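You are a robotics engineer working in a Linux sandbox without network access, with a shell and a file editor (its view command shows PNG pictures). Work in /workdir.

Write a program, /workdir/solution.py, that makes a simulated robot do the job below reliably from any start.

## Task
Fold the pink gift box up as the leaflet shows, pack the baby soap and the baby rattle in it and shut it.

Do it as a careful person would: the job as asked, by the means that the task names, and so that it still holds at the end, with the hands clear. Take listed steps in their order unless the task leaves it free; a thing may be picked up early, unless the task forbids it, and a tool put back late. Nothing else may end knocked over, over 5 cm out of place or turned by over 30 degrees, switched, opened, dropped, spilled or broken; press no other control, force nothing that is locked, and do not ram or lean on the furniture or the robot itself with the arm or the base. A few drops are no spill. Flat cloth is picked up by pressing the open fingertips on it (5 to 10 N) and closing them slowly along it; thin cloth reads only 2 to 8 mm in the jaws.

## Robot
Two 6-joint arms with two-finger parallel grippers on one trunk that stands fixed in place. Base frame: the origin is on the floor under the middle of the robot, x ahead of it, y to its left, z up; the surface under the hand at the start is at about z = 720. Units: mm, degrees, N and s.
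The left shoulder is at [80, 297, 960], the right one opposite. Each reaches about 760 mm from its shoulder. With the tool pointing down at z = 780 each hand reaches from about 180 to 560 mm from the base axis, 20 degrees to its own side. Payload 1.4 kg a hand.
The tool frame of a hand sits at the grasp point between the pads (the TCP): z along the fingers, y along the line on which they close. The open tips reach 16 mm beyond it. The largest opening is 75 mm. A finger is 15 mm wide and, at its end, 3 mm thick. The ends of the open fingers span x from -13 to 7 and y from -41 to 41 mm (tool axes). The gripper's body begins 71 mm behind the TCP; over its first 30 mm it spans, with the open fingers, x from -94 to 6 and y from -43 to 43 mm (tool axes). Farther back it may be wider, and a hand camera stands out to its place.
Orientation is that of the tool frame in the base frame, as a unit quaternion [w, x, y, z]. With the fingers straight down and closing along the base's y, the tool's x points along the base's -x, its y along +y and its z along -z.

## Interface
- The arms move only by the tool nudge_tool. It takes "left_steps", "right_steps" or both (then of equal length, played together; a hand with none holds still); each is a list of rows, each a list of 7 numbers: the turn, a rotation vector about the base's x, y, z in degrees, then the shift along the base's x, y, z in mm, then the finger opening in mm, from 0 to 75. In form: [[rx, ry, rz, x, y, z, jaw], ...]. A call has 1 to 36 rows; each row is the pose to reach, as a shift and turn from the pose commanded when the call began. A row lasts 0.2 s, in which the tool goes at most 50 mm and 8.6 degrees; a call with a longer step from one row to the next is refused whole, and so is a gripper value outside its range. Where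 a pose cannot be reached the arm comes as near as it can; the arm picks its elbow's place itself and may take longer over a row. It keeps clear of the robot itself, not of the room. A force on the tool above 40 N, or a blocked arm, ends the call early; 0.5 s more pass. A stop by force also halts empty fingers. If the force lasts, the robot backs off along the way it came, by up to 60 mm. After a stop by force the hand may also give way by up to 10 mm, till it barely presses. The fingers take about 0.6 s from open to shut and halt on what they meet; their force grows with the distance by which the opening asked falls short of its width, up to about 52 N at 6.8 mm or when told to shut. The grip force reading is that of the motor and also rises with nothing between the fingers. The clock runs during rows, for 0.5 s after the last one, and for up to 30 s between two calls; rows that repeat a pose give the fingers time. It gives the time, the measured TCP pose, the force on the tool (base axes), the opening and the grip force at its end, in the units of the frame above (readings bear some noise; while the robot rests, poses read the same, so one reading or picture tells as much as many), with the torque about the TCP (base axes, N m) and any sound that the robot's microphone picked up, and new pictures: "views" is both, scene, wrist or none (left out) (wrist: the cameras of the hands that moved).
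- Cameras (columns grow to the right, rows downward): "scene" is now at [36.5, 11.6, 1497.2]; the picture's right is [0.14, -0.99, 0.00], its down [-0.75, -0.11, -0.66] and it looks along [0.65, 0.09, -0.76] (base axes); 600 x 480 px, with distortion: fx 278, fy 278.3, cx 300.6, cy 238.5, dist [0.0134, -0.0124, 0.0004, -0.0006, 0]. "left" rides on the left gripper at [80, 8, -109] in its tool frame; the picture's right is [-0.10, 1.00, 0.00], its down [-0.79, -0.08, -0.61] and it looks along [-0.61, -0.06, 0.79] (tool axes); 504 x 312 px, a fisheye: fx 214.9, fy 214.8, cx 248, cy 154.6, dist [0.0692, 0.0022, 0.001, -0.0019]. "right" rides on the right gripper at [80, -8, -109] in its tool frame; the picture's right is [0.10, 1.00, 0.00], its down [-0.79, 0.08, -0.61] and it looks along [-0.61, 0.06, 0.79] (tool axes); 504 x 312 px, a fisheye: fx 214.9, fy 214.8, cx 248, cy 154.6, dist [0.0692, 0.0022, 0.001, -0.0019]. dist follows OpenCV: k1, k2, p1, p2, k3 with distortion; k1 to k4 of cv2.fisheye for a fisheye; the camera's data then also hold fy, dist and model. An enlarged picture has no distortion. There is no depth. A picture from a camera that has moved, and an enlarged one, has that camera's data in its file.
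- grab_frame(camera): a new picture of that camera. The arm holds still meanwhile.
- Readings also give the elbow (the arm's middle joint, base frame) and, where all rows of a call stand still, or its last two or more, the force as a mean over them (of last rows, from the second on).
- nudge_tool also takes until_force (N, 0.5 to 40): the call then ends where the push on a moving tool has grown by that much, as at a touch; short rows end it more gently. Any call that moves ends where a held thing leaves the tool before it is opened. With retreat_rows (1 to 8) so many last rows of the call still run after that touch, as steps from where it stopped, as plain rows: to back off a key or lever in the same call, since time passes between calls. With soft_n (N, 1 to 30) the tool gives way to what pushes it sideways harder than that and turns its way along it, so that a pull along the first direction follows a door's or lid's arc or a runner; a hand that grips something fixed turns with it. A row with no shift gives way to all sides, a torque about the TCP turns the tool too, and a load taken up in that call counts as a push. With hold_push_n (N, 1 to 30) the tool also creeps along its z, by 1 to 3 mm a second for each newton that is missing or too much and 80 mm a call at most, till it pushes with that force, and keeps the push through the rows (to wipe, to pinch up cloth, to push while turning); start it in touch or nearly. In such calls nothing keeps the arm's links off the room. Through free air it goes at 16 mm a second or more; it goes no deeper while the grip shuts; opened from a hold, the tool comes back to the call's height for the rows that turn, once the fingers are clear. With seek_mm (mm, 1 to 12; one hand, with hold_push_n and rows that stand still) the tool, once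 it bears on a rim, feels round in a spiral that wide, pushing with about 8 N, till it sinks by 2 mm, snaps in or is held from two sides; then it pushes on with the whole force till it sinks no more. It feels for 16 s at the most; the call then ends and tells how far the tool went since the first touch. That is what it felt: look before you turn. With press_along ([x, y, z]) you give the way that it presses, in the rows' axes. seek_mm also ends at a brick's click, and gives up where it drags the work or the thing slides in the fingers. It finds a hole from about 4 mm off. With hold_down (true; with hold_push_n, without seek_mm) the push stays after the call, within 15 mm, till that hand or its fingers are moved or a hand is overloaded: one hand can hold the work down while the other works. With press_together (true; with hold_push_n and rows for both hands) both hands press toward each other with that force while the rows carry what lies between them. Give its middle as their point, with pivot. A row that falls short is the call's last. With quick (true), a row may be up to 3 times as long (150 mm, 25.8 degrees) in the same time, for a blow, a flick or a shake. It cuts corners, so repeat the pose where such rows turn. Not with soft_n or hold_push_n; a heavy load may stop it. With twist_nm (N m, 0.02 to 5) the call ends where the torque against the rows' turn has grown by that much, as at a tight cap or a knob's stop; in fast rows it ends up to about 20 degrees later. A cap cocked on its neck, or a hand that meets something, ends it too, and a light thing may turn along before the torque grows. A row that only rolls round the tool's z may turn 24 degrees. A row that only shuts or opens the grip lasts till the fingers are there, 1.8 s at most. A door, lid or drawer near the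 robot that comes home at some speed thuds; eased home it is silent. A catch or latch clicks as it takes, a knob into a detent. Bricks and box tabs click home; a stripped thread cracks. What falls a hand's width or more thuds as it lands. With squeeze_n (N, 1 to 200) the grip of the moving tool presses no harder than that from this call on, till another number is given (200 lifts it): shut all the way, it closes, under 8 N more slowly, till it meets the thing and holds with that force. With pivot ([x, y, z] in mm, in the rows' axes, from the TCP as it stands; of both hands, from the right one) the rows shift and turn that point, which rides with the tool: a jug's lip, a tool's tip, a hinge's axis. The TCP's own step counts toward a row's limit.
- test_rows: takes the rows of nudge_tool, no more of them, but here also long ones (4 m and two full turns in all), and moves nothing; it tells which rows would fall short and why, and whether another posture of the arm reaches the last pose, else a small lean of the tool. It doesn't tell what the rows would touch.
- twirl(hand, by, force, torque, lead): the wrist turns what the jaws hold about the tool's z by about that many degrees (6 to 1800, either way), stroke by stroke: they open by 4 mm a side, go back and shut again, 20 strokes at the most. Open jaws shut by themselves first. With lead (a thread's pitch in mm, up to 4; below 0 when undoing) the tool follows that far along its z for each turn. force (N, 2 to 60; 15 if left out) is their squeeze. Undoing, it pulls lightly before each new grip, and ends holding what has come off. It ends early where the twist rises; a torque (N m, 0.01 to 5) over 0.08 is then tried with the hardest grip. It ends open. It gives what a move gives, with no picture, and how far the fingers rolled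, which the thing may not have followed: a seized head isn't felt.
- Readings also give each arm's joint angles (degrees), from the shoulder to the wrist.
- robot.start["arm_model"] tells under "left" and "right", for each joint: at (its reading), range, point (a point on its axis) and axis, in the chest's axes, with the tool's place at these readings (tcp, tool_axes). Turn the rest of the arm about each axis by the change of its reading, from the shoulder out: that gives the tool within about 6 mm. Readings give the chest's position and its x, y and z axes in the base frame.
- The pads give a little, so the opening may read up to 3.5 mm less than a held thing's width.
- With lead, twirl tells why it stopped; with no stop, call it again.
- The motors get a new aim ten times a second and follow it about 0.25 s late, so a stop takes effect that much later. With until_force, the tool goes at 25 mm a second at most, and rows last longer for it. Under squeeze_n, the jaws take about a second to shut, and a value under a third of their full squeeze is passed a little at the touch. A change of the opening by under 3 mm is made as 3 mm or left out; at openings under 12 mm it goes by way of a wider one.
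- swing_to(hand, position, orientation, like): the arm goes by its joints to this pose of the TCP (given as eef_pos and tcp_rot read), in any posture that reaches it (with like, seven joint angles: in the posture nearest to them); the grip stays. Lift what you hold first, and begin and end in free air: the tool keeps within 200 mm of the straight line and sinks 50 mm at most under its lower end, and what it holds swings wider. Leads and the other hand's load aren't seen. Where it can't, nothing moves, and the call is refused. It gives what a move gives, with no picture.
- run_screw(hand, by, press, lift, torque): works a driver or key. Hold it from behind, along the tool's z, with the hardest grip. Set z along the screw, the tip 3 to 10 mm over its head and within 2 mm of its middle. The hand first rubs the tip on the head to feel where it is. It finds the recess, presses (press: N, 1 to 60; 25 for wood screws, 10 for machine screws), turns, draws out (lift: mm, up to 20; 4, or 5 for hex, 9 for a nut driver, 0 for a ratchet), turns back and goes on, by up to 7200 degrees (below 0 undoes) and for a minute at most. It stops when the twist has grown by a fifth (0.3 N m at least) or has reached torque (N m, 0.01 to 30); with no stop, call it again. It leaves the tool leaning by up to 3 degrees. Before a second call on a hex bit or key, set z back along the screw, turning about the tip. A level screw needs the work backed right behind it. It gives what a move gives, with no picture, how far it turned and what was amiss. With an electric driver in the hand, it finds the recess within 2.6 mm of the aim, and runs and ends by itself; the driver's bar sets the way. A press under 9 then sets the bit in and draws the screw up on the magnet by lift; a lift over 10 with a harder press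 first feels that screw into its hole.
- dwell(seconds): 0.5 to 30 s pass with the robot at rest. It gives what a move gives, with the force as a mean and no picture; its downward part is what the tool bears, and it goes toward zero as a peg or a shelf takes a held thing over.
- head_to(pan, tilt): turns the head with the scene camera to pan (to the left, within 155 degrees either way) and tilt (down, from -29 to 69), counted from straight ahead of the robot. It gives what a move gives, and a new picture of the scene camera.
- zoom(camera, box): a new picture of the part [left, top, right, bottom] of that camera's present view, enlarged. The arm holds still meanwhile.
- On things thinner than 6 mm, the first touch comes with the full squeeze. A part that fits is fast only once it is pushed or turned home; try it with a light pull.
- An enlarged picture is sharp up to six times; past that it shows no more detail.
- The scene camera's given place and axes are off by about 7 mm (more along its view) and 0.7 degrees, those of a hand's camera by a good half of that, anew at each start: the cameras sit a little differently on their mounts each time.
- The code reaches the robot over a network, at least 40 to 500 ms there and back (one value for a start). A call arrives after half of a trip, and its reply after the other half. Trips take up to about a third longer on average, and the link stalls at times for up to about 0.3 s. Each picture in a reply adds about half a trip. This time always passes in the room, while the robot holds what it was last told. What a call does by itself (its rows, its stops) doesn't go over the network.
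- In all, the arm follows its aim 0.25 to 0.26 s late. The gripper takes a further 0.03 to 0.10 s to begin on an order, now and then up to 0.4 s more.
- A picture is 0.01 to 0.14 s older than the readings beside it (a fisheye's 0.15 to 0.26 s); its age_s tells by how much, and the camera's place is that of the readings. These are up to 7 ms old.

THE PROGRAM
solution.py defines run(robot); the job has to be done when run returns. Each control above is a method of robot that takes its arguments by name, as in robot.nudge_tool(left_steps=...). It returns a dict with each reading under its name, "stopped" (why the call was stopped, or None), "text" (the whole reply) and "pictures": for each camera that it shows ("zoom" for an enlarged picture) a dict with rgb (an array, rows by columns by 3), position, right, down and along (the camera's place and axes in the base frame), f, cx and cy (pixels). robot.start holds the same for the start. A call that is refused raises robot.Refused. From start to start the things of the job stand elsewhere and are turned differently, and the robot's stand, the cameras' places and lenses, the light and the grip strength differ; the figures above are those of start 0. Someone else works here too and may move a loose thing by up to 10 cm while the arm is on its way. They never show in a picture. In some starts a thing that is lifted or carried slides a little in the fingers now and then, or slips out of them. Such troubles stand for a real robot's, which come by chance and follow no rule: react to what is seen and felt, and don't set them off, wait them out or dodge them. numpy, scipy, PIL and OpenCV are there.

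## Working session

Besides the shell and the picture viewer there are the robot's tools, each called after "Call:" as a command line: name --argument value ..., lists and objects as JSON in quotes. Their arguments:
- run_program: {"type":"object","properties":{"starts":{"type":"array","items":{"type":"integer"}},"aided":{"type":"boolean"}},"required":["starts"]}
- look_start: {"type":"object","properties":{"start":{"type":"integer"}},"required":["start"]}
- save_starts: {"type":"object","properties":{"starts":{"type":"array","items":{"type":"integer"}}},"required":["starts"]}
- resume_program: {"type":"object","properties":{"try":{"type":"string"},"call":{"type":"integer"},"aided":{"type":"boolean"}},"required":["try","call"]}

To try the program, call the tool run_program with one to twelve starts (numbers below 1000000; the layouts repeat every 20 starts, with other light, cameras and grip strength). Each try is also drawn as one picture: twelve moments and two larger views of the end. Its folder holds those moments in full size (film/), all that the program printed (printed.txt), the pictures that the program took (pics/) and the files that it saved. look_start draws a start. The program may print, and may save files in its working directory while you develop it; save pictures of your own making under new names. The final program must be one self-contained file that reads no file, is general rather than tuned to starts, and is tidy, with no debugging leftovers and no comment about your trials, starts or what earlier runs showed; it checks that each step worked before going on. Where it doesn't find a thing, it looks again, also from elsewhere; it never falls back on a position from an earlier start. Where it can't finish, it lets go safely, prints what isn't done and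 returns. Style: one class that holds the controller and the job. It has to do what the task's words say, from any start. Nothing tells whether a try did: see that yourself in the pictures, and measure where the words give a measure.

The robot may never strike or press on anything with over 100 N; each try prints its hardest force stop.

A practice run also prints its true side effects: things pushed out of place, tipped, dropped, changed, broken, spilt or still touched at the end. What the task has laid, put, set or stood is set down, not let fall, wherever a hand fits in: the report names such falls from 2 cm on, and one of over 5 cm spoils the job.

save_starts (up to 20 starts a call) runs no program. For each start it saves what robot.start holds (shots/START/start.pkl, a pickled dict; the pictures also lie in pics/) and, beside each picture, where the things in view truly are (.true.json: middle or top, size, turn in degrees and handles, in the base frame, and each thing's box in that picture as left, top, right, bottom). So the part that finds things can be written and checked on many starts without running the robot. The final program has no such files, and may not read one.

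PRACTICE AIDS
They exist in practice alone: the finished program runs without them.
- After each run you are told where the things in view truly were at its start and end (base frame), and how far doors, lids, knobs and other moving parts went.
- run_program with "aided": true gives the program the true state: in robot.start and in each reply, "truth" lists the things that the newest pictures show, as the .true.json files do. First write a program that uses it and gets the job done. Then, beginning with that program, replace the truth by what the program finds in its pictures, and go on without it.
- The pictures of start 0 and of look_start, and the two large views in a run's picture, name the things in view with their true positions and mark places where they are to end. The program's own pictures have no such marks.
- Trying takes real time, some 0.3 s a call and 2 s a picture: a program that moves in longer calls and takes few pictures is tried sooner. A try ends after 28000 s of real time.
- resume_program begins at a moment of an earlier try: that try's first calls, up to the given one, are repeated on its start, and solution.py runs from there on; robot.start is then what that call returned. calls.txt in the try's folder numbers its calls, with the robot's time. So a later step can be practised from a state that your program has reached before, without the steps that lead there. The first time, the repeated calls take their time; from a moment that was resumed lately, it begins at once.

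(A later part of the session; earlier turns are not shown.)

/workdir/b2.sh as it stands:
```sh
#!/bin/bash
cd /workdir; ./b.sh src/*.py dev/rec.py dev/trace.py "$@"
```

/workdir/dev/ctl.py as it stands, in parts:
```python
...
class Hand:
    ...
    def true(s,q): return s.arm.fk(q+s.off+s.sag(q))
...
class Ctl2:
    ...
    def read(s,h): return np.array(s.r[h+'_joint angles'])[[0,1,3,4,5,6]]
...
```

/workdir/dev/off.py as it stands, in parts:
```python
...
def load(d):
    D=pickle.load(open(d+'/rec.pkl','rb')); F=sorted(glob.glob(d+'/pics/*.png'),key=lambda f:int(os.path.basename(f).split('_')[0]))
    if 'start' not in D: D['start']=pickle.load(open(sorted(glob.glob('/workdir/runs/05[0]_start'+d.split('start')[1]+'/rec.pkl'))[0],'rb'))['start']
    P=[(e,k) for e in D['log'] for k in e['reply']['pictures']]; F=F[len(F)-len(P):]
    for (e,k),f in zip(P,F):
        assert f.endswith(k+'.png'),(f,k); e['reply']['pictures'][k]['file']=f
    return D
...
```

```bash
cd /workdir && cat dev/rec.py dev/trace.py dev/j3.py dev/j5.py dev/j6.py dev/mkres2.py b.sh dev/tr.sh dev/tq.sh
```

```text
import pickle, copy, traceback
np.set_printoptions(precision=1, suppress=True, linewidth=170)
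TN={'inner wall':'inner','wall top':'top','front wall':'front','right front ear':'right front ear','left front ear':'left front ear','right side':'right side','left side':'left side','back wall':'back','right back ear':'right back ear','left back ear':'left back ear','lid':'lid','right lid wing':'right wing','left lid wing':'left wing','lid flap':'flap'}
class Rec:
    def __init__(s,robot): s._r=robot; s.start=robot.start; s.Refused=robot.Refused; s.log=[]; s.true={}; s.job=None; s.note(robot.start); s.n=0
    def note(s,r):
        for t in r.get('truth') or []:
            if t['name']=='pink gift box': s.true['place']=np.array([*t['centre'][:2],t['yaw']]); s.true['tilt']=t['tilt']
            elif t['name'][14:] in TN: s.true[TN[t['name'][14:]]]=t['now']
            elif t['name'].startswith('baby'): s.true[t['name'][5:]]=np.array([*t['centre'],t['yaw'],t['tilt']])
    def __getattr__(s,k):
        def f(**kw):
            before=s.job.state() if s.job else None
            r=getattr(s._r,k)(**kw); s.note(r); s.n+=1
            q={a:b for a,b in r.items() if a not in('pictures','truth')}
            q['pictures']={a:{x:y for x,y in b.items() if x!='rgb'} for a,b in (r.get('pictures') or {}).items()}
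            s.log.append(dict(call=k,kw=kw,reply=q,true=dict(s.true),state=before,where=[x.name for x in traceback.extract_stack()[:-1] if x.filename==__FILE__][2:]))
            odd=[l for l in r['text'].split('\n') if l.startswith(('heard','stopped','Stopped')) or 'out of reach' in l]
            if odd or r.get('stopped'): print('NOTE',s.n,r.get('time_s'),(r.get('stopped') or '')[:90],[o[:150] for o in odd])
            return r
        return f
__FILE__=Rec.note.__code__.co_filename
class Dev(GiftBoxJob):
    def state(s):
        d={k:v for k,v in vars(s).items() if k not in('robot','reply','hands','left','right','overview','things') and not callable(v)}
        d['hands']=[{k:v for k,v in vars(h).items() if k not in('views','glimpses')} for h in s.hands]
        d['places']=[t.place for t in s.things]
        if hasattr(s,'overview'): d['overview']=dict(p=s.overview.p,R=s.overview.R,lens={k:v for k,v in s.overview.lens.items() if k!='rgb'})
        return copy.deepcopy(d)
def run(robot):
    r=Rec(robot); s=Dev(r); r.job=s
    try: job(s,r)
    except BaseException as e: print('FAIL',r.n,repr(e),[f'{x.name}:{x.lineno}' for x in traceback.extract_tb(e.__traceback__)][1:])
    finally: pickle.dump(dict(log=r.log,start={k:v for k,v in robot.start.items()},end=s.state(),views=[h.views for h in s.hands]),open('rec.pkl','wb'))

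import sys
SHORT={'right side':'sR','left side':'sL','right front ear':'eFR','left front ear':'eFL','right back ear':'eBR','left back ear':'eBL','right wing':'wR','left wing':'wL'}
def trace(s,r):
    """write a line per move / look to trace.txt"""
    f=open('trace.txt','w'); last={}
    def changes():
        o=[f'{SHORT.get(k,k)}={v:g}' for k,v in r.true.items() if k in PANELS and abs(v-last.get(k,0))>.45]; last.update({k:v for k,v in r.true.items() if k in PANELS and abs(v-last.get(k,0))>.45}); return ' '.join(o)
    def who():
        return [x for x in traceback.extract_stack() if x.filename==__FILE__ and x.name not in('work','go','play','who','swing','look','hover','wait','run','job','wrapped','rise','looked','tag','together','set_jaw','park','tr','ft','lg')][-1:]
    def tag(): w=who(); return f'{w[0].name}:{w[0].lineno}' if w else ''
    def wrapf(name):
        old=getattr(s,name)
        def wrapped(*a,**k):
            try: return old(*a,**k)
            finally:
                if s.place is not None and 'calibrate' not in tag() and not(name=='wait' and a[0]<1):
                    hs=[p[0] for p in a] if name=='play' else []
                    print(r.n,int(s.reply['time_s']),tag(),*[f"{h.name[0]} {s.fingertip(h,1).round().astype(int)}{s.fingertip(h,-1).round().astype(int)} j{s.opening(h):.0f} g{s.reply[h.name+'_finger_force']:.0f} F{np.round(np.array(s.reply[h.name+'_ft_force'])@turn(z=s.place[2])).astype(int)}" for h in hs],r.true.get('place'),r.true.get('tilt') or '',changes(),s.reply.get('heard') or '',file=f,flush=True)
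        setattr(s,name,wrapped)
    wrapf('play'); wrapf('wait')
    oldl=s.look; oldt=s.track; sh=[]
    def tr(*a): v=oldt(*a); sh.append(int(v)); return v
    s.track=tr
    def looked(*a,**k):
        sh.clear(); un=dict(s.unsure)
        try: return oldl(*a,**k)
        finally:
            print(r.n,'LOOK',tag(),sh,'err',wrap(s.place-r.true['place']) if 'place' in r.true else s.place,' '.join(f'{SHORT.get(n,n)}={s.angles[n]:.0f}({r.true.get(n,np.nan):.0f})' for n in PANELS if n in un or abs(s.angles[n]-r.true.get(n,s.angles[n]))>4),changes(),file=f,flush=True)
    s.look=looked
    oldf=s.find_thing
    def ft(cam,th,*a):
        v=oldf(cam,th,*a); t=r.true.get(th.name[5:])
        e=wrap(th.place-[*laid_at(np.array([0,17.5 if 'soap' in th.name else 27]),(t[0],t[1],t[3]),0)[:2],t[3]]) if v and t is not None else ''
        print(r.n,'FIND',tag(),th.name,cam.hand.name if cam.hand else 'scene',v,th.place,'err',e,'true',t,file=f,flush=True); return v
    s.find_thing=ft
    oldp=s.plan_carry
    def lg(th,cl,m,goals):
        v=oldp(th,cl,m,goals); print(r.n,'PLAN',th.name,len(cl),m,len(goals),v and (v.width,v.grip.p,turn_of(v.grip.R@DOWN.T),np.array(v.goal),v.lift),file=f,flush=True); return v
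    s.plan_carry=lg
    oldg=s.let_go
    def gone():
        e=sys.exc_info(); print(r.n,'TROUBLE',repr(e[1]),[f'{x.name}:{x.lineno}' for x in traceback.extract_tb(e[2])][1:],file=f,flush=True); print('   at call',r.n); oldg()
    s.let_go=gone
    s.__dict__['_f']=lambda:f
def job(s,r):
    trace(s,r); s.run()
def job(s,r):
    trace(s,r); s.heard=''
    s.squeeze_front(); s.press_tabs(); s.park(s.right); s.park(s.left); s.look(); print(repr(s.heard))
def job(s,r):
    trace(s,r)
    room=s.make_room; normal=s.stands
    def crowded_room():
        if min(norm(s.place[:2]-p) for p in ((429,115),(320,15),(301,37),(295,79)))<2.5+8 and abs(wrap(s.place[2]+158))>8:
            print('rattle goes beside the panel')
            s.stands=lambda th: normal(th) if th is s.things[0] else [(x,-484,yaw) for x,yaw in ((355,100),(355,120),(355,80),(420,-100),(420,-120))]
        try: room()
        finally: s.stands=normal
    s.make_room=crowded_room
    s.run()
"""python3 dev/mkres2.py RUNDIR:CALL ... -> dev/res.py (states after those calls, picked by the robot's time)"""
import sys,pickle,base64,zlib
out={}
for a in sys.argv[1:]:
    run,call=a.split(':'); d=pickle.load(open(f'runs/{run}/rec.pkl','rb')); n=int(call)-d.get('n0',0); log=d['log']
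    st=dict(log[n]['state'] if n<len(log) else d['end']); st['hands']=log[n-1]['state']['hands']
    reply=[l['reply'] for l in log[:n] if 'left_opening' in l['reply']][-1]
    print(a,log[n-1]['call'],log[n-1]['where'][-6:],log[n-1]['reply'].get('stopped'),reply['time_s'])
    out[reply['time_s']]=dict(state=st,true=log[n-1]['true'],n=int(call),reply=reply)
blob=base64.b64encode(zlib.compress(pickle.dumps(out))).decode()
open('dev/res.py','w').write(f'''
RES={blob!r}
def run(robot):
    import base64,zlib
    d=pickle.loads(zlib.decompress(base64.b64decode(RES)))
    d=min(d.values(),key=lambda d:norm(np.subtract(d['reply']['left_joint angles']+d['reply']['right_joint angles'],robot.start['left_joint angles']+robot.start['right_joint angles']))+abs(d['reply']['time_s']-robot.start['time_s'])/10); st=d['state']
    r=Rec(robot); r.true={{**d['true'],**r.true}}; r.n=d['n']; s=Dev.__new__(Dev); r.job=s
    s.robot=r; s.reply={{**d['reply'],**robot.start}}
    s.left,s.right=s.hands=tuple(SimpleNamespace(**h,views=[],glimpses=[]) for h in st.pop('hands'))
    s.overview=SimpleNamespace(**st.pop('overview'),pink=np.zeros((480,600))); s.things=[SimpleNamespace(**{{**t,'outline':rim(np.array(mirrored(t['outline']),float))}},hand=h,place=p) for t,h,p in zip((SOAP,RATTLE),s.hands,st.pop('places'))]; vars(s).update(st)
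    try: job(s,r)
    except Exception as e: print('FAIL',r.n,repr(e),[f'{{x.name}}:{{x.lineno}}' for x in traceback.extract_tb(e.__traceback__)][1:])
    finally: pickle.dump(dict(log=r.log,n0=d['n'],end=s.state()),open('rec.pkl','wb'))
''')
#!/bin/bash
cd /workdir; cat "$@" > solution.py; python3 -m py_compile solution.py
#!/bin/bash
# tr.sh RUN FROM TO [grep]
awk -v a=$2 -v b=$3 '$1>=a && $1<=b' /workdir/runs/$1/trace.txt | egrep "${4:-.}" | sed 's/  */ /g; s/\[ /[/g; s/\. / /g; s/\.\]/]/g; s/top=82([0-9]*) //; s/inner=98([0-9]*) //' | cut -c1-${W:-190}
#!/bin/bash
# tq.sh RUN [grep]: compact trace
egrep "${2:-.}" /workdir/runs/$1/trace.txt | sed 's/  */ /g; s/\[ /[/g; s/\. / /g; s/\.\]/]/g; s/^\([0-9]*\) [0-9]* \([a-z]\)[a-z_]*:/\1 \2/' | cut -c1-${W:-170}
```

```bash
cd /workdir && python3 - <<'E'
import pickle,glob,numpy as np
np.set_printoptions(precision=1,suppress=True,linewidth=200)
for d in sorted(glob.glob('runs/0[5-7]*_start*')):
    try: log=pickle.load(open(d+'/rec.pkl','rb'))['log']
    except Exception as e: continue
    for i,l in enumerate(log):
        w=l['where']
        if ('pick_up' in w or 'put_down' in w) and l['reply'].get('stopped'):
            print(d[5:],i+1,w[-5:],l['reply']['stopped'][:70])
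            for m in log[i-2:i+1]:
                r=m['reply']; h='left' if 'left_steps' in m['kw'] else 'right'
                if h+'_opening' in r: print('    ',h,len(m['kw'].get(h+'_steps',[])),r[h+'_eef_pos'],r[h+'_opening'],r[h+'_finger_force'],r.get('heard'))
E
```

```text
062_start55 80 ['pick_up', 'go', 'wrapped', 'play', 'send'] stopped in row 2 (right hand): the held thing left the tool; the comma
     right 4 [606.3, -303.9, 743.1] 51.1 13.9 None
     right 4 [604.7, -302.9, 748.5] 51.1 14.6 None
     right 2 [600.1, -300.1, 770.0] 32.6 0.1 None
062_start55 814 ['pick_up', 'go', 'wrapped', 'play', 'send'] stopped in row 4 (right hand): the held thing left the tool; the comma
     right 5 [378.2, -400.0, 737.6] 51.1 14.2 None
     right 4 [378.2, -400.0, 737.7] 51.1 14.6 None
     right 4 [381.9, -400.8, 756.1] 32.2 0.0 None
065_start218 694 ['pick_up', 'go', 'wrapped', 'play', 'send'] stopped in row 4 (left hand): the held thing left the tool; the comman
     left 5 [405.1, 387.6, 742.4] 51.0 6.5 None
     left 4 [405.2, 387.6, 742.5] 51.0 6.5 None
     left 4 [406.7, 389.6, 758.0] 42.0 0.0 None
068_start112 829 ['touch_down', 'go', 'wrapped', 'play', 'send'] stopped in row 4 (right hand): the force on the tool passed its limit 
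     right 4 [348.6, -484.8, 761.1] 75.0 0.0 None
     right 4 [356.8, -481.7, 747.8] 75.0 0.0 None
     right 4 [358.9, -477.3, 736.5] 75.0 0.0 None
```

```bash
cd /workdir && python3 - <<'E'
import pickle,glob,numpy as np
np.set_printoptions(precision=1,suppress=True,linewidth=200)
from scipy.spatial.transform import Rotation as Ro
rows=[]
for d in sorted(glob.glob('runs/06[2-9]*_start*')+glob.glob('runs/07*_start*')):
    try: log=pickle.load(open(d+'/rec.pkl','rb'))['log']
    except Exception as e: continue
    cur=[]
    for i,l in enumerate(log):
        w=l['where']; r=l['reply']
        if ('pick_up' in w or 'put_down' in w) and 'right_steps' in l['kw'] and l['kw']['right_steps'][-1][6]==0:
            cur.append((r['right_opening'],r['right_finger_force'],r['right_eef_pos'],r['right_tcp_rot']))
        elif cur and l['call']=='nudge_tool':
            if len(cur)>2:
                q=cur[1][3]; R=Ro.from_quat([*q[1:],q[0]]).as_matrix()
                print(d[5:],np.round(cur[1][2]),'tilt %.0f'%np.degrees(np.arccos(-R[2,2])),[c[0] for c in cur][1:],[c[1] for c in cur][1:4])
            cur=[]
E
```

```text
062_start41 [ 445. -379.  740.] tilt 8 [14.2, 14.2, 14.2, 14.2, 14.2, 14.2, 14.2, 14.2] [13.6, 13.6, 13.9]
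062_start41 [ 334. -421.  740.] tilt 9 [14.2, 14.2, 14.2, 14.2, 14.2, 14.2, 14.2, 14.2] [13.6, 14.5, 13.6]
062_start43 [ 515. -282.  738.] tilt 10 [14.6, 14.6, 14.6, 14.6, 14.6, 14.6, 14.6, 14.6] [14.9, 14.8, 14.5]
062_start43 [ 387. -394.  738.] tilt 10 [14.6, 14.6, 14.6, 14.6, 14.6, 14.6, 14.5, 14.5] [14.0, 14.7, 14.4]
062_start44 [ 385. -401.  737.] tilt 1 [51.0, 51.0, 51.0, 51.0, 51.0, 51.0, 51.0, 51.0] [15.1, 15.3, 15.8]
062_start47 [ 451. -326.  740.] tilt 12 [14.8, 14.8, 14.8, 14.8, 14.8, 14.8, 14.8, 14.8] [8.9, 9.3, 9.1]
062_start47 [ 384. -406.  740.] tilt 12 [14.8, 14.8, 14.8, 14.8, 14.8, 14.8, 14.8, 14.8] [8.9, 9.4, 9.8]
062_start49 [ 550. -251.  739.] tilt 10 [51.0, 51.0, 51.0, 51.0, 51.0, 51.0, 51.0, 51.0] [11.0, 11.1, 11.4]
062_start49 [ 370. -395.  737.] tilt 2 [51.0, 51.0, 51.0, 51.0, 51.0, 51.0, 51.0, 51.0] [13.5, 12.8, 13.4]
062_start51 [ 540. -442.  742.] tilt 10 [50.8, 50.8, 50.8, 50.8, 50.8, 50.8, 50.8, 50.8] [13.7, 13.5, 13.3]
062_start51 [ 386. -395.  738.] tilt 1 [51.0, 51.0, 51.0, 51.0, 51.0, 51.0, 51.0, 51.0] [14.6, 14.7, 14.9]
062_start54 [ 534. -416.  745.] tilt 11 [49.8, 49.8, 49.8, 49.8, 49.8, 49.8, 49.8, 49.8] [12.2, 12.2, 11.9]
062_start55 [ 606. -304.  743.] tilt 2 [51.1, 51.1, 32.6] [13.9, 14.6, 0.1]
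062_start55 [ 608. -304.  745.] tilt 7 [50.7, 50.7, 50.7, 50.7, 50.7, 50.7, 50.7, 50.7] [16.4, 16.8, 16.3]
062_start55 [ 378. -400.  738.] tilt 2 [51.1, 32.2] [14.6, 0.0]
062_start55 [ 382. -403.  739.] tilt 2 [51.1, 51.1, 51.1, 51.1, 51.1, 51.1, 51.1, 51.1] [10.4, 10.8, 10.7]
062_start57 [ 516. -274.  738.] tilt 12 [14.7, 14.7, 14.7, 14.7, 14.7, 14.7, 14.7, 14.7] [11.1, 11.0, 11.0]
062_start57 [ 368. -387.  738.] tilt 2 [51.0, 51.0, 51.0, 51.0, 51.0, 51.0, 51.0, 51.0] [15.2, 15.1, 14.9]
062_start58 [ 461. -347.  738.] tilt 8 [14.2, 14.2, 14.2, 14.2, 14.2, 14.2, 14.2, 14.2] [15.0, 14.9, 14.8]
064_start200 [ 548. -296.  737.] tilt 10 [14.5, 14.5, 14.5, 14.5, 14.5, 14.5, 14.5, 14.5] [14.5, 13.8, 14.1]
064_start200 [ 370. -390.  740.] tilt 3 [51.2, 51.2, 51.2, 51.2, 51.2, 51.2, 51.2, 51.2] [14.4, 14.5, 14.0]
064_start202 [ 494. -280.  738.] tilt 12 [14.7, 14.7, 14.7, 14.7, 14.7, 14.7, 14.7, 14.7] [12.2, 11.2, 12.1]
064_start205 [ 475. -284.  738.] tilt 11 [14.6, 14.6, 14.6, 14.6, 14.6, 14.6, 14.6, 14.6] [14.7, 14.8, 15.3]
064_start205 [ 387. -394.  740.] tilt 11 [14.3, 14.3, 14.3, 14.3, 14.3, 14.3, 14.3, 14.3] [12.6, 12.2, 12.5]
064_start208 [ 542. -204.  741.] tilt 9 [14.4, 14.4, 14.4, 14.4, 14.4, 14.4, 14.4, 14.4] [14.1, 14.6, 13.8]
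064_start210 [ 508. -387.  738.] tilt 11 [14.7, 14.7, 14.7, 14.6, 14.6, 14.6, 14.6, 14.6] [14.4, 14.0, 14.6]
064_start212 [ 490. -242.  739.] tilt 8 [14.5, 14.5, 14.5, 14.5, 14.5, 14.5, 14.5, 14.5] [14.7, 15.2, 15.0]
064_start215 [ 606. -299.  741.] tilt 4 [51.0, 51.0, 51.0, 51.0, 51.0, 51.0, 51.0, 51.0] [13.6, 14.1, 14.3]
064_start216 [ 500. -184.  737.] tilt 10 [14.3, 14.3, 14.3, 14.3, 14.3, 14.3, 14.3, 14.3] [15.4, 15.3, 15.4]
065_start202 [ 494. -280.  738.] tilt 12 [14.6, 14.6, 14.6, 14.6, 14.6, 14.6, 14.6, 14.6] [16.7, 16.2, 16.7]
065_start202 [ 385. -396.  738.] tilt 11 [14.6, 14.6, 14.6, 14.6, 14.6, 14.6, 14.6, 14.6] [15.2, 14.9, 15.0]
065_start206 [ 472. -348.  736.] tilt 1 [51.0, 51.0, 51.0, 51.0, 51.0, 51.0, 51.0, 51.0] [15.5, 15.7, 15.5]
065_start208 [ 521. -254.  739.] tilt 9 [14.4, 14.4, 14.4, 14.4, 14.4, 14.4, 14.4, 14.4] [14.2, 14.4, 13.7]
065_start208 [ 374. -392.  739.] tilt 2 [51.1, 51.1, 51.1, 51.1, 51.1, 51.1, 51.1, 51.1] [12.1, 12.5, 11.7]
065_start210 [ 508. -385.  738.] tilt 11 [14.6, 14.6, 14.6, 14.6, 14.6, 14.6, 14.6, 14.6] [13.4, 13.1, 13.3]
065_start210 [ 371. -395.  740.] tilt 1 [51.0, 51.0, 51.0, 51.0, 51.0, 51.0, 51.0, 51.0] [12.1, 11.8, 12.0]
065_start211 [ 541. -448.  742.] tilt 11 [50.8, 50.8, 50.8, 50.8, 50.8, 50.8, 50.8, 50.8] [14.2, 13.6, 13.7]
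065_start211 [ 378. -393.  738.] tilt 1 [51.0, 51.0, 51.0, 51.0, 51.0, 51.0, 51.0, 51.0] [14.3, 15.0, 14.0]
065_start212 [ 491. -242.  739.] tilt 8 [14.5, 14.5, 14.5, 14.5, 14.5, 14.5, 14.5, 14.5] [15.1, 15.2, 15.5]
065_start212 [ 397. -483.  738.] tilt 3 [50.8, 50.8, 50.8, 50.8, 50.8, 50.8, 50.8, 50.8] [14.1, 14.0, 13.9]
065_start213 [ 610. -389.  732.] tilt 29 [50.0, 50.0, 50.0, 50.0, 50.0, 50.0, 50.0, 50.0] [11.6, 11.6, 11.4]
065_start213 [ 381. -395.  747.] tilt 10 [49.6, 49.6, 49.6, 49.6, 49.6, 49.6, 49.6, 49.6] [10.1, 9.9, 9.9]
065_start215 [ 605. -300.  741.] tilt 2 [51.0, 51.0, 51.0, 51.0, 51.0, 51.0, 51.0, 51.0] [14.0, 14.2, 14.2]
065_start215 [ 378. -398.  738.] tilt 2 [51.0, 51.0, 51.0, 51.0, 51.0, 51.0, 51.0, 51.0] [14.5, 14.8, 14.3]
065_start216 [ 501. -183.  737.] tilt 10 [14.7, 14.7, 14.3, 14.3, 14.3, 14.3, 14.7, 14.3] [15.4, 15.3, 15.1]
065_start216 [ 375. -391.  738.] tilt 1 [51.1, 51.1, 51.1, 51.1, 51.1, 51.1, 51.1, 51.1] [14.4, 15.1, 14.5]
065_start217 [ 518. -272.  738.] tilt 13 [14.8, 14.8, 14.8, 14.8, 14.8, 14.8, 14.8, 14.8] [16.1, 15.4, 15.9]
065_start217 [ 367. -388.  738.] tilt 3 [50.8, 50.8, 50.8, 50.8, 50.8, 50.8, 50.8, 50.8] [15.6, 15.5, 15.6]
065_start218 [ 459. -345.  739.] tilt 8 [14.5, 14.5, 14.5, 14.5, 14.5, 14.5, 14.5, 14.5] [11.0, 10.5, 10.8]
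065_start219 [ 508. -422.  738.] tilt 0 [14.4, 14.4, 14.4, 14.4, 14.4, 14.4, 14.4, 14.4] [15.5, 15.6, 15.9]
068_start100 [ 547. -296.  737.] tilt 10 [14.6, 14.6, 14.6, 14.6, 14.6, 14.6, 14.6, 14.6] [14.3, 14.3, 13.8]
068_start100 [ 359. -486.  747.] tilt 16 [49.3, 49.3, 49.3, 49.3, 49.3, 49.3, 49.1, 49.3] [14.0, 14.1, 14.0]
068_start105 [ 477. -286.  738.] tilt 11 [14.4, 14.4, 14.4, 14.4, 14.4, 14.4, 14.4, 14.4] [15.3, 14.9, 15.3]
068_start105 [ 371. -479.  740.] tilt 11 [14.4, 14.4, 14.4, 14.4, 14.4, 14.4, 14.4, 14.4] [14.0, 13.4, 14.3]
068_start108 [ 520. -254.  738.] tilt 9 [14.6, 14.6, 14.6, 14.6, 14.6, 14.6, 14.6, 14.6] [14.1, 14.2, 14.7]
068_start108 [ 352. -485.  744.] tilt 11 [50.2, 50.2, 50.2, 50.2, 50.2, 50.2, 50.2, 50.2] [11.2, 11.0, 11.4]
068_start112 [ 492. -244.  739.] tilt 8 [14.6, 14.6, 14.6, 14.6, 14.6, 14.6, 14.6, 14.6] [14.7, 14.3, 14.6]
068_start112 [ 356. -485.  739.] tilt 3 [51.1, 51.1, 51.1, 51.1, 51.1, 51.1, 51.1, 51.1] [14.9, 14.5, 14.6]
068_start115 [ 602. -303.  742.] tilt 2 [51.0, 51.0, 51.0, 51.0, 51.0, 51.0, 51.0, 51.0] [14.2, 14.3, 14.6]
068_start115 [ 374. -394.  738.] tilt 2 [51.0, 51.0, 51.0, 51.0, 51.0, 51.0, 51.0, 51.0] [13.6, 13.5, 13.4]
068_start127 [ 449. -324.  740.] tilt 12 [14.6, 14.6, 14.6, 14.6, 14.6, 14.6, 14.6, 14.6] [14.5, 14.6, 14.5]
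068_start127 [ 392. -358.  739.] tilt 12 [14.6, 14.6, 14.6, 14.6, 14.6, 14.6, 14.6, 14.6] [13.1, 12.1, 12.5]
068_start55 [ 603. -305.  742.] tilt 2 [51.1, 51.1, 51.1, 51.1, 51.1, 51.1, 51.1, 51.1] [14.8, 14.7, 13.8]
068_start55 [ 372. -398.  738.] tilt 2 [51.1, 51.1, 51.1, 51.1, 51.1, 51.1, 51.1, 51.1] [15.1, 15.2, 15.4]
069_start100 [ 544. -296.  737.] tilt 10 [14.6, 14.6, 14.6, 14.6, 14.6, 14.6, 14.6, 14.6] [13.3, 13.6, 13.2]
069_start100 [ 407. -476.  739.] tilt 9 [14.6, 14.6, 14.6, 14.6, 14.6, 14.6, 14.6, 14.6] [13.8, 13.8, 13.6]
069_start100 [ 372. -392.  740.] tilt 3 [51.0, 51.0, 51.0, 51.0, 51.0, 51.0, 51.0, 51.0] [13.0, 12.4, 12.8]
069_start105 [ 423. -353.  738.] tilt 10 [14.4, 14.4, 14.4, 14.4, 14.4, 14.4, 14.4, 14.4] [14.0, 13.8, 13.6]
069_start105 [ 373. -480.  740.] tilt 11 [14.4, 14.4, 14.4, 14.4, 14.4, 14.4, 14.4, 14.4] [14.5, 13.5, 14.1]
069_start108 [ 520. -255.  738.] tilt 8 [14.6, 14.6, 14.6, 14.6, 14.6, 14.6, 14.6, 14.6] [13.7, 14.3, 14.4]
069_start108 [ 397. -474.  738.] tilt 7 [14.6, 14.6, 14.6, 14.6, 14.6, 14.6, 14.6, 14.6] [14.0, 14.2, 14.5]
069_start108 [ 369. -389.  736.] tilt 3 [51.0, 51.0, 51.0, 51.0, 51.0, 51.0, 51.0, 51.0] [13.2, 13.1, 13.3]
069_start112 [ 490. -242.  739.] tilt 8 [14.6, 14.6, 14.6, 14.6, 14.6, 14.6, 14.6, 14.6] [14.9, 15.2, 14.8]
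069_start112 [ 402. -480.  739.] tilt 8 [14.6, 14.6, 14.6, 14.6, 14.6, 14.6, 14.6, 14.6] [12.8, 13.0, 12.4]
069_start112 [ 368. -394.  740.] tilt 2 [50.8, 50.8, 50.8, 50.8, 50.8, 50.8, 50.8, 50.8] [15.0, 15.0, 14.9]
071_start116 [ 502. -182.  737.] tilt 10 [14.7, 14.7, 14.7, 14.7, 14.7, 14.7, 14.7, 14.7] [15.7, 15.8, 15.6]
071_start116 [ 374. -395.  738.] tilt 1 [51.1, 51.1, 51.1, 51.1, 51.1, 51.1, 51.1, 51.1] [14.8, 14.8, 14.9]
071_start144 [ 390. -401.  737.] tilt 1 [51.1, 51.1, 51.1, 51.1, 51.1, 51.1, 51.1, 51.1] [15.0, 15.0, 14.9]
071_start146 [ 475. -349.  736.] tilt 0 [51.1, 51.1, 51.1, 51.1, 51.1, 51.1, 51.1, 51.1] [13.8, 13.4, 14.6]
071_start147 [ 445. -325.  740.] tilt 11 [14.7, 14.7, 14.7, 14.7, 14.7, 14.7, 14.7, 14.7] [15.5, 15.5, 15.6]
071_start147 [ 387. -403.  740.] tilt 12 [14.7, 14.7, 14.7, 14.7, 14.4, 14.7, 14.7, 14.7] [14.6, 14.2, 15.0]
072_start112 [ 490. -245.  739.] tilt 8 [14.6, 14.6, 14.6, 14.6, 14.6, 14.6, 14.6, 14.6] [14.5, 14.6, 14.3]
072_start147 [ 448. -324.  740.] tilt 12 [14.7, 14.7, 14.7, 14.7, 14.7, 14.7, 14.4, 14.4] [15.2, 15.0, 14.8]
```

```bash
cd /workdir && grep -h "PLAN" runs/062_start54/trace.txt runs/065_start213/trace.txt runs/062_start51/trace.txt runs/068_start100/trace.txt | sed 's/  */ /g' | cut -c1-220; ./b2.sh dev/j3.py && ls shots | tr '\n' ' '; cat dev/clut.py | head -40
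```

```text
42 PLAN baby soap (50, array([ 0. , -14.7, 19.3]), array([ -7.9, -7.9, -89.8]), array([383.5, 391. , 90. ]), array([ 0., 0., 32.]))
732 PLAN baby soap (50, array([ -2.5, -14.8, 24. ]), array([ -0.8, -14.9, -88.8]), array([411.7, 53.7, 360.1]), array([ 0. , 0. , 77.5]))
759 PLAN baby rattle (52, array([-3.6, 0.8, 24.1]), array([ 3.5, -13.5, -54. ]), array([336.7, 7.2, 160.1]), array([ 0. , 0. , 188.3]))
44 PLAN baby soap (50, array([ 0. , -8.6, 19.1]), array([-26.6, -26.6, -87.1]), array([383.5, 391. , 90. ]), array([ 0., 0., 32.]))
698 PLAN baby soap (50, array([ -2.5, -14.8, 24. ]), array([ -0.8, -14.9, -88.8]), array([419.7, 54.8, 360.5]), array([ 0. , 0. , 77.5]))
725 PLAN baby rattle None
726 PLAN baby rattle (52, array([ 0. , 8.9, 19.1]), array([-26.6, -26.6, -87.1]), array([ 370., -391., 90.]), array([ 0., 0., 32.]))
753 PLAN baby rattle (52, array([-2.1, -1.4, 23.3]), array([ 8.3, -4.3, -54.9]), array([343.4, 56.8, 380.5]), array([ 0. , 0. , 194.3]))
46 PLAN baby soap (50, array([ -0. , -23.5, 19.6]), array([ 17.3, -17.3, 88.8]), array([418.5, 391. , -90. ]), array([ 0., 0., 32.]))
846 PLAN baby soap (50, array([ 2.5, -20.2, 24. ]), array([14.9, -0.8, 90.3]), array([413.8, 19.6, 180.3]), array([ 0. , 0. , 77.5]))
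873 PLAN baby rattle None
874 PLAN baby rattle (52, array([ 0. , 2.8, 19.3]), array([ -7.9, -7.9, -89.8]), array([ 370., -391., 90.]), array([ 0., 0., 32.]))
884 PLAN baby rattle None
885 PLAN baby rattle (52, array([ 0. , 2.8, 19.3]), array([ -7.9, -7.9, -89.8]), array([ 370., -391., 90.]), array([ 0., 0., 32.]))
895 PLAN baby rattle None
896 PLAN baby rattle (52, array([ 0. , 2.8, 19.3]), array([ -7.9, -7.9, -89.8]), array([ 370., -391., 90.]), array([ 0., 0., 32.]))
906 PLAN baby rattle None
907 PLAN baby rattle (52, array([ 0. , 2.8, 19.3]), array([ -7.9, -7.9, -89.8]), array([ 370., -391., 90.]), array([ 0., 0., 32.]))
917 PLAN baby rattle None
918 PLAN baby rattle (52, array([ 0. , 2.8, 19.3]), array([ -7.9, -7.9, -89.8]), array([ 370., -391., 90.]), array([ 0., 0., 32.]))
928 PLAN baby rattle None
929 PLAN baby rattle (52, array([ 0. , 2.8, 19.3]), array([ -7.9, -7.9, -89.8]), array([ 370., -391., 90.]), array([ 0., 0., 32.]))
939 PLAN baby rattle None
940 PLAN baby rattle (52, array([ 0. , 2.8, 19.3]), array([ -7.9, -7.9, -89.8]), array([ 370., -391., 90.]), array([ 0., 0., 32.]))
954 PLAN baby rattle None
955 PLAN baby rattle (52, array([ 0. , 2.8, 19.3]), array([ -7.9, -7.9, -89.8]), array([ 370., -391., 90.]), array([ 0., 0., 32.]))
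965 PLAN baby rattle None
966 PLAN baby rattle (52, array([ 0. , 2.8, 19.3]), array([ -7.9, -7.9, -89.8]), array([ 370., -391., 90.]), array([ 0., 0., 32.]))
976 PLAN baby rattle None
977 PLAN baby rattle (52, array([ 0. , 2.8, 19.3]), array([ -7.9, -7.9, -89.8]), array([ 370., -391., 90.]), array([ 0., 0., 32.]))
987 PLAN baby rattle None
988 PLAN baby rattle (52, array([ 0. , 2.8, 19.3]), array([ -7.9, -7.9, -89.8]), array([ 370., -391., 90.]), array([ 0., 0., 32.]))
998 PLAN baby rattle None
999 PLAN baby rattle (52, array([ 0. , 2.8, 19.3]), array([ -7.9, -7.9, -89.8]), array([ 370., -391., 90.]), array([ 0., 0., 32.]))
1009 PLAN baby rattle None
1010 PLAN baby rattle (52, array([ 0. , 2.8, 19.3]), array([ -7.9, -7.9, -89.8]), array([ 370., -391., 90.]), array([ 0., 0., 32.]))
1020 PLAN baby rattle None
1021 PLAN baby rattle (52, array([ 0. , 2.8, 19.3]), array([ -7.9, -7.9, -89.8]), array([ 370., -391., 90.]), array([ 0., 0., 32.]))
1031 PLAN baby rattle None
1032 PLAN baby rattle (52, array([ 0. , 2.8, 19.3]), array([ -7.9, -7.9, -89.8]), array([ 370., -391., 90.]), array([ 0., 0., 32.]))
1046 PLAN baby rattle None
1047 PLAN baby rattle (52, array([ 0. , 2.8, 19.3]), array([ -7.9, -7.9, -89.8]), array([ 370., -391., 90.]), array([ 0., 0., 32.]))
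1057 PLAN baby rattle None
1058 PLAN baby rattle (52, array([ 0. , 2.8, 19.3]), array([ -7.9, -7.9, -89.8]), array([ 370., -391., 90.]), array([ 0., 0., 32.]))
1085 PLAN baby rattle (52, array([ 0. , 0. , 18.5]), array([ -0., -0., -125.]), array([338.9, 7.5, 160.3]), array([ 0. , 0. , 188.8]))
1095 PLAN baby rattle (52, array([ 0. , 0. , 18.5]), array([ -0., -0., -125.]), array([338.9, 7.6, 160.3]), array([ 0. , 0. , 185.7]))
44 PLAN baby soap 0 (50, array([ 0. , -14.7, 19.3]), array([ -7.9, -7.9, -89.8]), array([383.5, 391. , 90. ]), array([ 0., 0., 32.]))
68 PLAN baby rattle 0 (14, array([ 0. , -45.2, 19.3]), array([ -7.9, -7.9, -89.8]), array([ 355, -484, 100]), array([ 0., 0., 32.]))
700 PLAN baby soap 0 (50, array([ -2.5, -14.8, 24. ]), array([ -0.8, -14.9, -88.8]), array([414.2, 55.1, 360.1]), array([ 0. , 0. , 77.5]))
728 PLAN baby rattle 0 (52, array([ 0. , 0. , 18.5]), array([ -0., -0., -125.]), array([339.4, 8.6, 160.1]), array([ 0. , 0. , 187.3]))
733 PLAN baby rattle 6477 (52, array([-3.6, 0.8, 24.1]), array([ 3.5, -13.5, -54. ]), array([339.4, 8.6, 160.1]), array([ 0. , 0. , 187.3]))
0 1 10 11 12 13 14 15 16 17 18 19 2 21 22 23 24 25 26 27 28 29 3 30 31 32 33 34 35 36 37 4 46 5 6 66 7 8 86 9 import sys; sys.path.insert(0,'/workdir/dev')
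from pic import *
import cv2
def show(path, name, guess, out):
    c=cam(path); th=THINGS[name]
    print(S.GiftBoxJob.find_thing(c,th,np.array(guess),130), th.place)
    grid=S.table_grid(*np.add.outer(th.place[:2],[-130,130]),1)
    rgb=S.sample(c.rgb,S.project(c,grid)).astype(np.uint8)
    odd=S.oddness(c,grid)
    pts=S.GiftBoxJob.clutter(c,th)
    im=rgb.copy()
    for p in pts[:len(pts)//3]:
        i,j=np.round(p[:2]-grid[0,0,:2]).astype(int); im[i,j]=(255,0,0)
    o=np.clip(odd*1000,0,255).astype(np.uint8)
    big=np.hstack([rgb[::-1,::-1],im[::-1,::-1],np.dstack([o]*3)[::-1,::-1]])
    Image.fromarray(cv2.resize(big,None,fx=2,fy=2,interpolation=cv2.INTER_NEAREST)).save(out)
    return c,th,pts
if __name__=='__main__':
    c,th,pts=show('runs/068_start112/pics/888_right.png','rattle',(359,-483),'pics/c112b.png')
    for y,yaw,width in th.grips:
        for pitch in (10,0,22):
            R=S.turn(z=yaw)@S.tool_axes([1,0,0])@S.turn(y=-pitch)
            grip=S.way([0,y,2.5+6*abs(S.sind(pitch))]-R@S.TIP,R,min(75,width+36))
            pick=S.moved(grip,(*th.place[:2],720),th.place[2])
            print(y,yaw,width,pitch,round(S.clearance(pick,pts),1))
```

Call:
run_program --starts '[154]' --aided true

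```text
start 154: the program ran to its end; ended at 1437 s after 867 calls; force stops 2, the hardest at 40 N; side effects: none; picture: runs/074_start154/film.png
truly, at the start (base frame, mm): pink gift box middle [388.0, -97.0, 721.0], turned -147.0 degrees; baby soap middle [516.0, 106.0, 729.0], turned 102.0 degrees; pink gift box inside top [389.0, -99.0, 723.0], turned -147.0 degrees; baby rattle middle [541.0, -440.0, 729.0], turned 20.0 degrees; right pink door pivot pin middle [458.0, 600.0, 866.0], slid to -0.0 (shut 0.0, open 8.0); pink gift box right lid wing middle [402.0, -307.0, 721.0], turned to 0.0 degrees (shut 90.0, open 0.0); pink gift box right back ear middle [343.0, -236.0, 721.0], turned to 0.0 degrees (shut 90.0, open 0.0); pink gift box lid middle [486.0, -250.0, 721.0], turned to -0.0 degrees (shut 90.0, open 0.0); pink gift box lid flap middle [531.0, -320.0, 721.0], turned to 0.0 degrees (shut 90.0, open 0.0); pink gift box back wall middle [439.0, -176.0, 721.0], turned to -0.0 degrees (shut 90.0, open 0.0); pink gift box right side middle [293.0, -159.0, 721.0], turned to -0.0 degrees (shut 90.0, open 0.0); pink gift box left lid wing middle [573.0, -197.0, 721.0], turned to 0.0 degrees (shut 90.0, open 0.0); pink gift box left back ear middle [533.0, -114.0, 721.0], turned to 0.0 degrees (shut 90.0, open 0.0); loose right pink cabinet door middle [642.0, 627.0, 855.0], turned 132.0 degrees; gift box leaflet middle [714.0, -309.0, 853.0], turned -92.0 degrees; screwdriver middle [668.0, 351.0, 733.0], turned 42.0 degrees
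truly, at the end (base frame, mm): pink gift box middle [379.0, 30.0, 721.0], turned -180.0 degrees; pink gift box wall top middle [378.0, 94.0, 775.0], turned to 89.1 degrees (shut 90.0, open 0.0); pink gift box right front ear middle [321.0, 93.0, 748.0], turned to 89.6 degrees (shut 90.0, open 0.0); pink gift box front wall middle [378.0, 97.0, 748.0], turned to 89.5 degrees (shut 90.0, open 0.0); screwdriver middle [630.0, -568.0, 731.0], turned 84.0 degrees; pink gift box inner wall middle [378.0, 90.0, 748.0], turned to 90.2 degrees (shut 90.0, open 0.0); pink gift box lid flap middle [378.0, 85.0, 750.0], turned to 86.5 degrees (shut 90.0, open 0.0); loose right pink cabinet door middle [642.0, 627.0, 855.0], turned 132.0 degrees; screwdriver middle [668.0, 351.0, 733.0], turned 42.0 degrees; pink gift box right back ear middle [322.0, -34.0, 748.0], turned to 89.5 degrees (shut 90.0, open 0.0); pink gift box right side middle [292.0, 30.0, 748.0], turned to 89.4 degrees (shut 90.0, open 0.0); pink gift box right lid wing middle [297.0, 25.0, 754.0], turned to 89.5 degrees (shut 90.0, open 0.0); pink gift box back wall middle [379.0, -38.0, 748.0], turned to 87.7 degrees (shut 90.0, open 0.0); pink gift box lid middle [379.0, 23.0, 773.0], turned to 93.2 degrees (shut 90.0, open 0.0)
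truly, parts that move: right pink door pivot pin slides from 0 (shut) to 8 (open) mm: -0 at the start, -0 to -0 on the way, -0 at the end; pink gift box right lid wing turns from 90 (shut) to 0 (open) degrees: 0 at the start, 0 to 152.9 on the way, 89.5 at the end; pink gift box right back ear turns from 90 (shut) to 0 (open) degrees: 0 at the start, -42.5 to 171.9 on the way, 89.5 at the end; pink gift box lid turns from 90 (shut) to 0 (open) degrees: -0 at the start, -0.1 to 93.3 on the way, 93.2 at the end; pink gift box lid flap turns from 90 (shut) to 0 (open) degrees: 0 at the start, 0 to 114.6 on the way, 86.5 at the end; pink gift box back wall turns from 90 (shut) to 0 (open) degrees: -0 at the start, -1.2 to 90.5 on the way, 87.7 at the end; pink gift box right side turns from 90 (shut) to 0 (open) degrees: -0 at the start, -0 to 150.3 on the way, 89.4 at the end; pink gift box left lid wing turns from 90 (shut) to 0 (open) degrees: 0 at the start, 0 to 158.3 on the way, 91.4 at the end
NOTE 293 443.6 stopped in row 9 (left hand): the force on the tool passed its limit at 40 N (the readings ['stopped in row 9 (left hand): the force on the tool passed its limit at 40 N (the readings are from after the stop); the commanded pose is now the mea']
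Trouble in the step "fold up the sides": stopped in row 9 (left hand): the force on the tool passed its limit at 40 N (the readings are from after the stop); the commanded pose is now the measured one
   at call 293
NOTE 338 522.2 stopped in row 20 (left hand): the arm was blocked (hand on something outside); the comman ['stopped in row 20 (left hand): the arm was blocked (hand on something outside); the commanded pose is now the measured one']
NOTE 547 859.0 stopped in row 2 (left hand): the held thing left the tool; the commanded pose is now the  ['stopped in row 2 (left hand): the held thing left the tool; the commanded pose is now the measured one']
NOTE 565 906.1  ['heard: click, click']
NOTE 635 1034.0 stopped in row 10 (right hand): the arm was blocked (hand on something outside); the comma ['stopped in row 10 (right hand): the arm was blocked (hand on something outside); the commanded pose is now the measured one']
NOTE 636 1035.7 stopped in row 3 (right hand): the arm was blocked (hand on something outside); the comman ['stopped in row 3 (right hand): the arm was blocked (hand on something outside); the commanded pose is now the measured one']
NOTE 648 1049.7 stopped in row 8 (right hand): the force on the tool passed its limit at 40 N (the reading ['stopped in row 8 (right hand): the force on the tool passed its limit at 40 N (the readings are from after the stop); the commanded pose is now the me']
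Trouble in the step "fold the wings and the flap": stopped in row 8 (right hand): the force on the tool passed its limit at 40 N (the readings are from after the stop); the commanded pose is now the measured one
   at call 648
NOTE 669 1086.0 stopped in row 10 (right hand): the arm was blocked (hand on something outside); the comma ['stopped in row 10 (right hand): the arm was blocked (hand on something outside); the commanded pose is now the measured one']
NOTE 670 1087.7 stopped in row 3 (right hand): the arm was blocked (hand on something outside); the comman ['stopped in row 3 (right hand): the arm was blocked (hand on something outside); the commanded pose is now the measured one']
The box is folded, packed and shut.
```

```bash
cd /workdir && dev/tq.sh 074_start154 'PLAN|FIND|pick_up|put_down|touch_down' | cut -c1-200 | tail -32; python3 - <<'E'
import json,pickle
d=pickle.load(open('/workdir/shots/14/start.pkl','rb')); print(d.keys())
import glob; print(glob.glob('/workdir/shots/14/pics/*'))
print(open('/workdir/shots/14/pics/000_scene.true.json').read()[:600])
E
```

```text
783 p1469 l [-30 -385 86][-31 -333 79] j51 g8 F[0 -1 -4] [379 30 -180] 
784 p1478 l [-59 -1 85][-8 1 78] j51 g8 F[4 -3 0] [379 30 -180] 
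785 t1435 l [-56 -4 34][-4 -2 27] j51 g7 F[0 0 1] [379 30 -180] 
786 t1439 l [-61 1 17][-10 2 10] j51 g8 F[4 -3 1] [379 30 -180] 
787 t1440 l [-63 3 14][-11 4 7] j51 g8 F[-1 1 11] [379 30 -180] 
788 p1481 l [-64 3 14][-12 4 6] j51 g8 F[-1 1 2] [379 30 -180] 
789 p1483 l [-68 3 14][-5 5 5] j62 g0 F[-2 2 2] [379 30 -180] 
790 p1484 l [-69 2 35][-6 4 26] j62 g0 F[0 1 -2] [379 30 -180] 
791 p1485 l [-68 0 89][-5 2 79] j62 g0 F[0 -1 -1] [379 30 -180] 
796 FIND locate:1353 baby soap scene True [419.1 47 0 ] err [3.4 0.5 -1 ] true [416 29 732 1 0]
797 FIND locate:1353 baby rattle scene True [533 -412 21] err [1.2 2.6 1 ] true [541 -440 729 20 0]
798 PLAN baby rattle 0 16 2 (52, array([-3.6, 0.8, 24.1]), array([3.5, -13.5, -54 ]), array([340.6, 0.6, 160.6]), array([0 , 0 , 186.1]))
802 FIND look_closer:1454 baby rattle right True [534 -413 21] err [2.2 1.6 1 ] true [541 -440 729 20 0]
803 p1459 r [-165 414 73][-124 477 62] j75 g0 F[-2 0 2] [379 30 -180] 
804 t1435 r [-166 414 39][-125 477 28] j75 g0 F[-1 1 2] [379 30 -180] 
805 t1439 r [-171 414 21][-129 477 9] j75 g0 F[6 -1 1] [379 30 -180] 
806 t1440 r [-168 413 11][-127 476 1] j75 g0 F[2 -1 11] [379 30 -180] 
807 p1463 r [-169 412 11][-127 475 1] j75 g0 F[0 -1 -2] [379 30 -180] 
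808 p1464 r [-162 423 10][-134 466 3] j50 g13 F[0 1 0] [379 30 -180] 
809 p1465 r [-162 423 10][-134 466 3] j50 g13 F[0 0 0] [379 30 -180] 
810 p1468 r [-162 423 18][-134 465 11] j50 g13 F[1 0 -4] [379 30 -180] 
811 p1469 r [-166 427 194][-138 470 187] j50 g13 F[8 -4 -2] [379 30 -180] 
812 p1478 r [66 35 194][17 21 185] j50 g13 F[-5 -6 1] [379 30 -180] 
813 t1435 r [70 37 37][21 23 28] j50 g13 F[-1 0 2] [379 30 -180] 
814 t1439 r [62 36 20][13 22 11] j50 g13 F[5 4 0] [379 30 -180] 
815 t1440 r [62 36 14][13 21 6] j50 g13 F[0 0 9] [379 30 -180] 
816 p1481 r [61 37 14][12 22 6] j50 g12 F[-1 -1 1] [379 30 -180] 
817 p1483 r [68 39 16][6 21 5] j64 g0 F[1 0 1] [379 30 -180] 
818 p1484 r [68 38 36][6 20 25] j64 g0 F[0 0 -3] [379 30 -180] 
819 p1485 r [68 36 196][6 18 186] j64 g0 F[1 0 -1] [379 30 -180] 
824 FIND locate:1353 baby soap scene True [419.1 47 0 ] err [3.4 0.5 -1 ] true [416 29 732 1 0]
825 FIND locate:1353 baby rattle scene True [344.6 -0.4 158 ] err [2.8 -0 -2 ] true [351 25 732 160 0]
dict_keys(['stopped', 'text', 'time_s', 'left_eef_pos', 'left_tcp_rot', 'left_ft_force', 'left_wrist_torque', 'left_opening', 'left_finger_force', 'left_joint angles', 'left_elbow', 'right_eef_pos', 'right_tcp_rot', 'right_ft_force', 'right_wrist_torque', 'right_opening', 'right_finger_force', 'right_joint angles', 'right_elbow', 'chest position', 'chest axes', 'head pan, tilt', 'pictures', 'arm_model'])
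['/workdir/shots/14/pics/000_scene.png', '/workdir/shots/14/pics/000_left.json', '/workdir/shots/14/pics/000_left.png', '/workdir/shots/14/pics/000_scene.json', '/workdir/shots/14/pics/000_scene.true.json', '/workdir/shots/14/pics/000_right.true.json', '/workdir/shots/14/pics/000_right.png', '/workdir/shots/14/pics/000_left.true.json', '/workdir/shots/14/pics/000_right.json']
{"time_s": 0.0, "things": [{"name": "pink gift box", "centre": [388.0, -97.0, 721.0], "size": [173.0, 133.0, 3.0], "yaw": -147.0, "tilt": 0, "foot_top_z": [720.0, 723.0], "box": [243, 179, 327, 252]}, {"name": "baby soap", "centre": [516.0, 106.0, 729.0], "size": [50.0, 76.0, 19.0], "yaw": 102.0, "tilt": 0, "foot_top_z": [720.0, 739.0], "box": [184, 176, 213, 208]}, {"name": "pink gift box inside", "top": [389.0, -99.0, 723.0], "size": [146.0, 96.0], "yaw": -147.0}, {"name": "baby rattle", "centre": [541.0, -440.0, 729.0], "size": [52.0, 106.0, 18.0], "yaw": 20.0, "tilt": 0, "foot_top_z": [720
```

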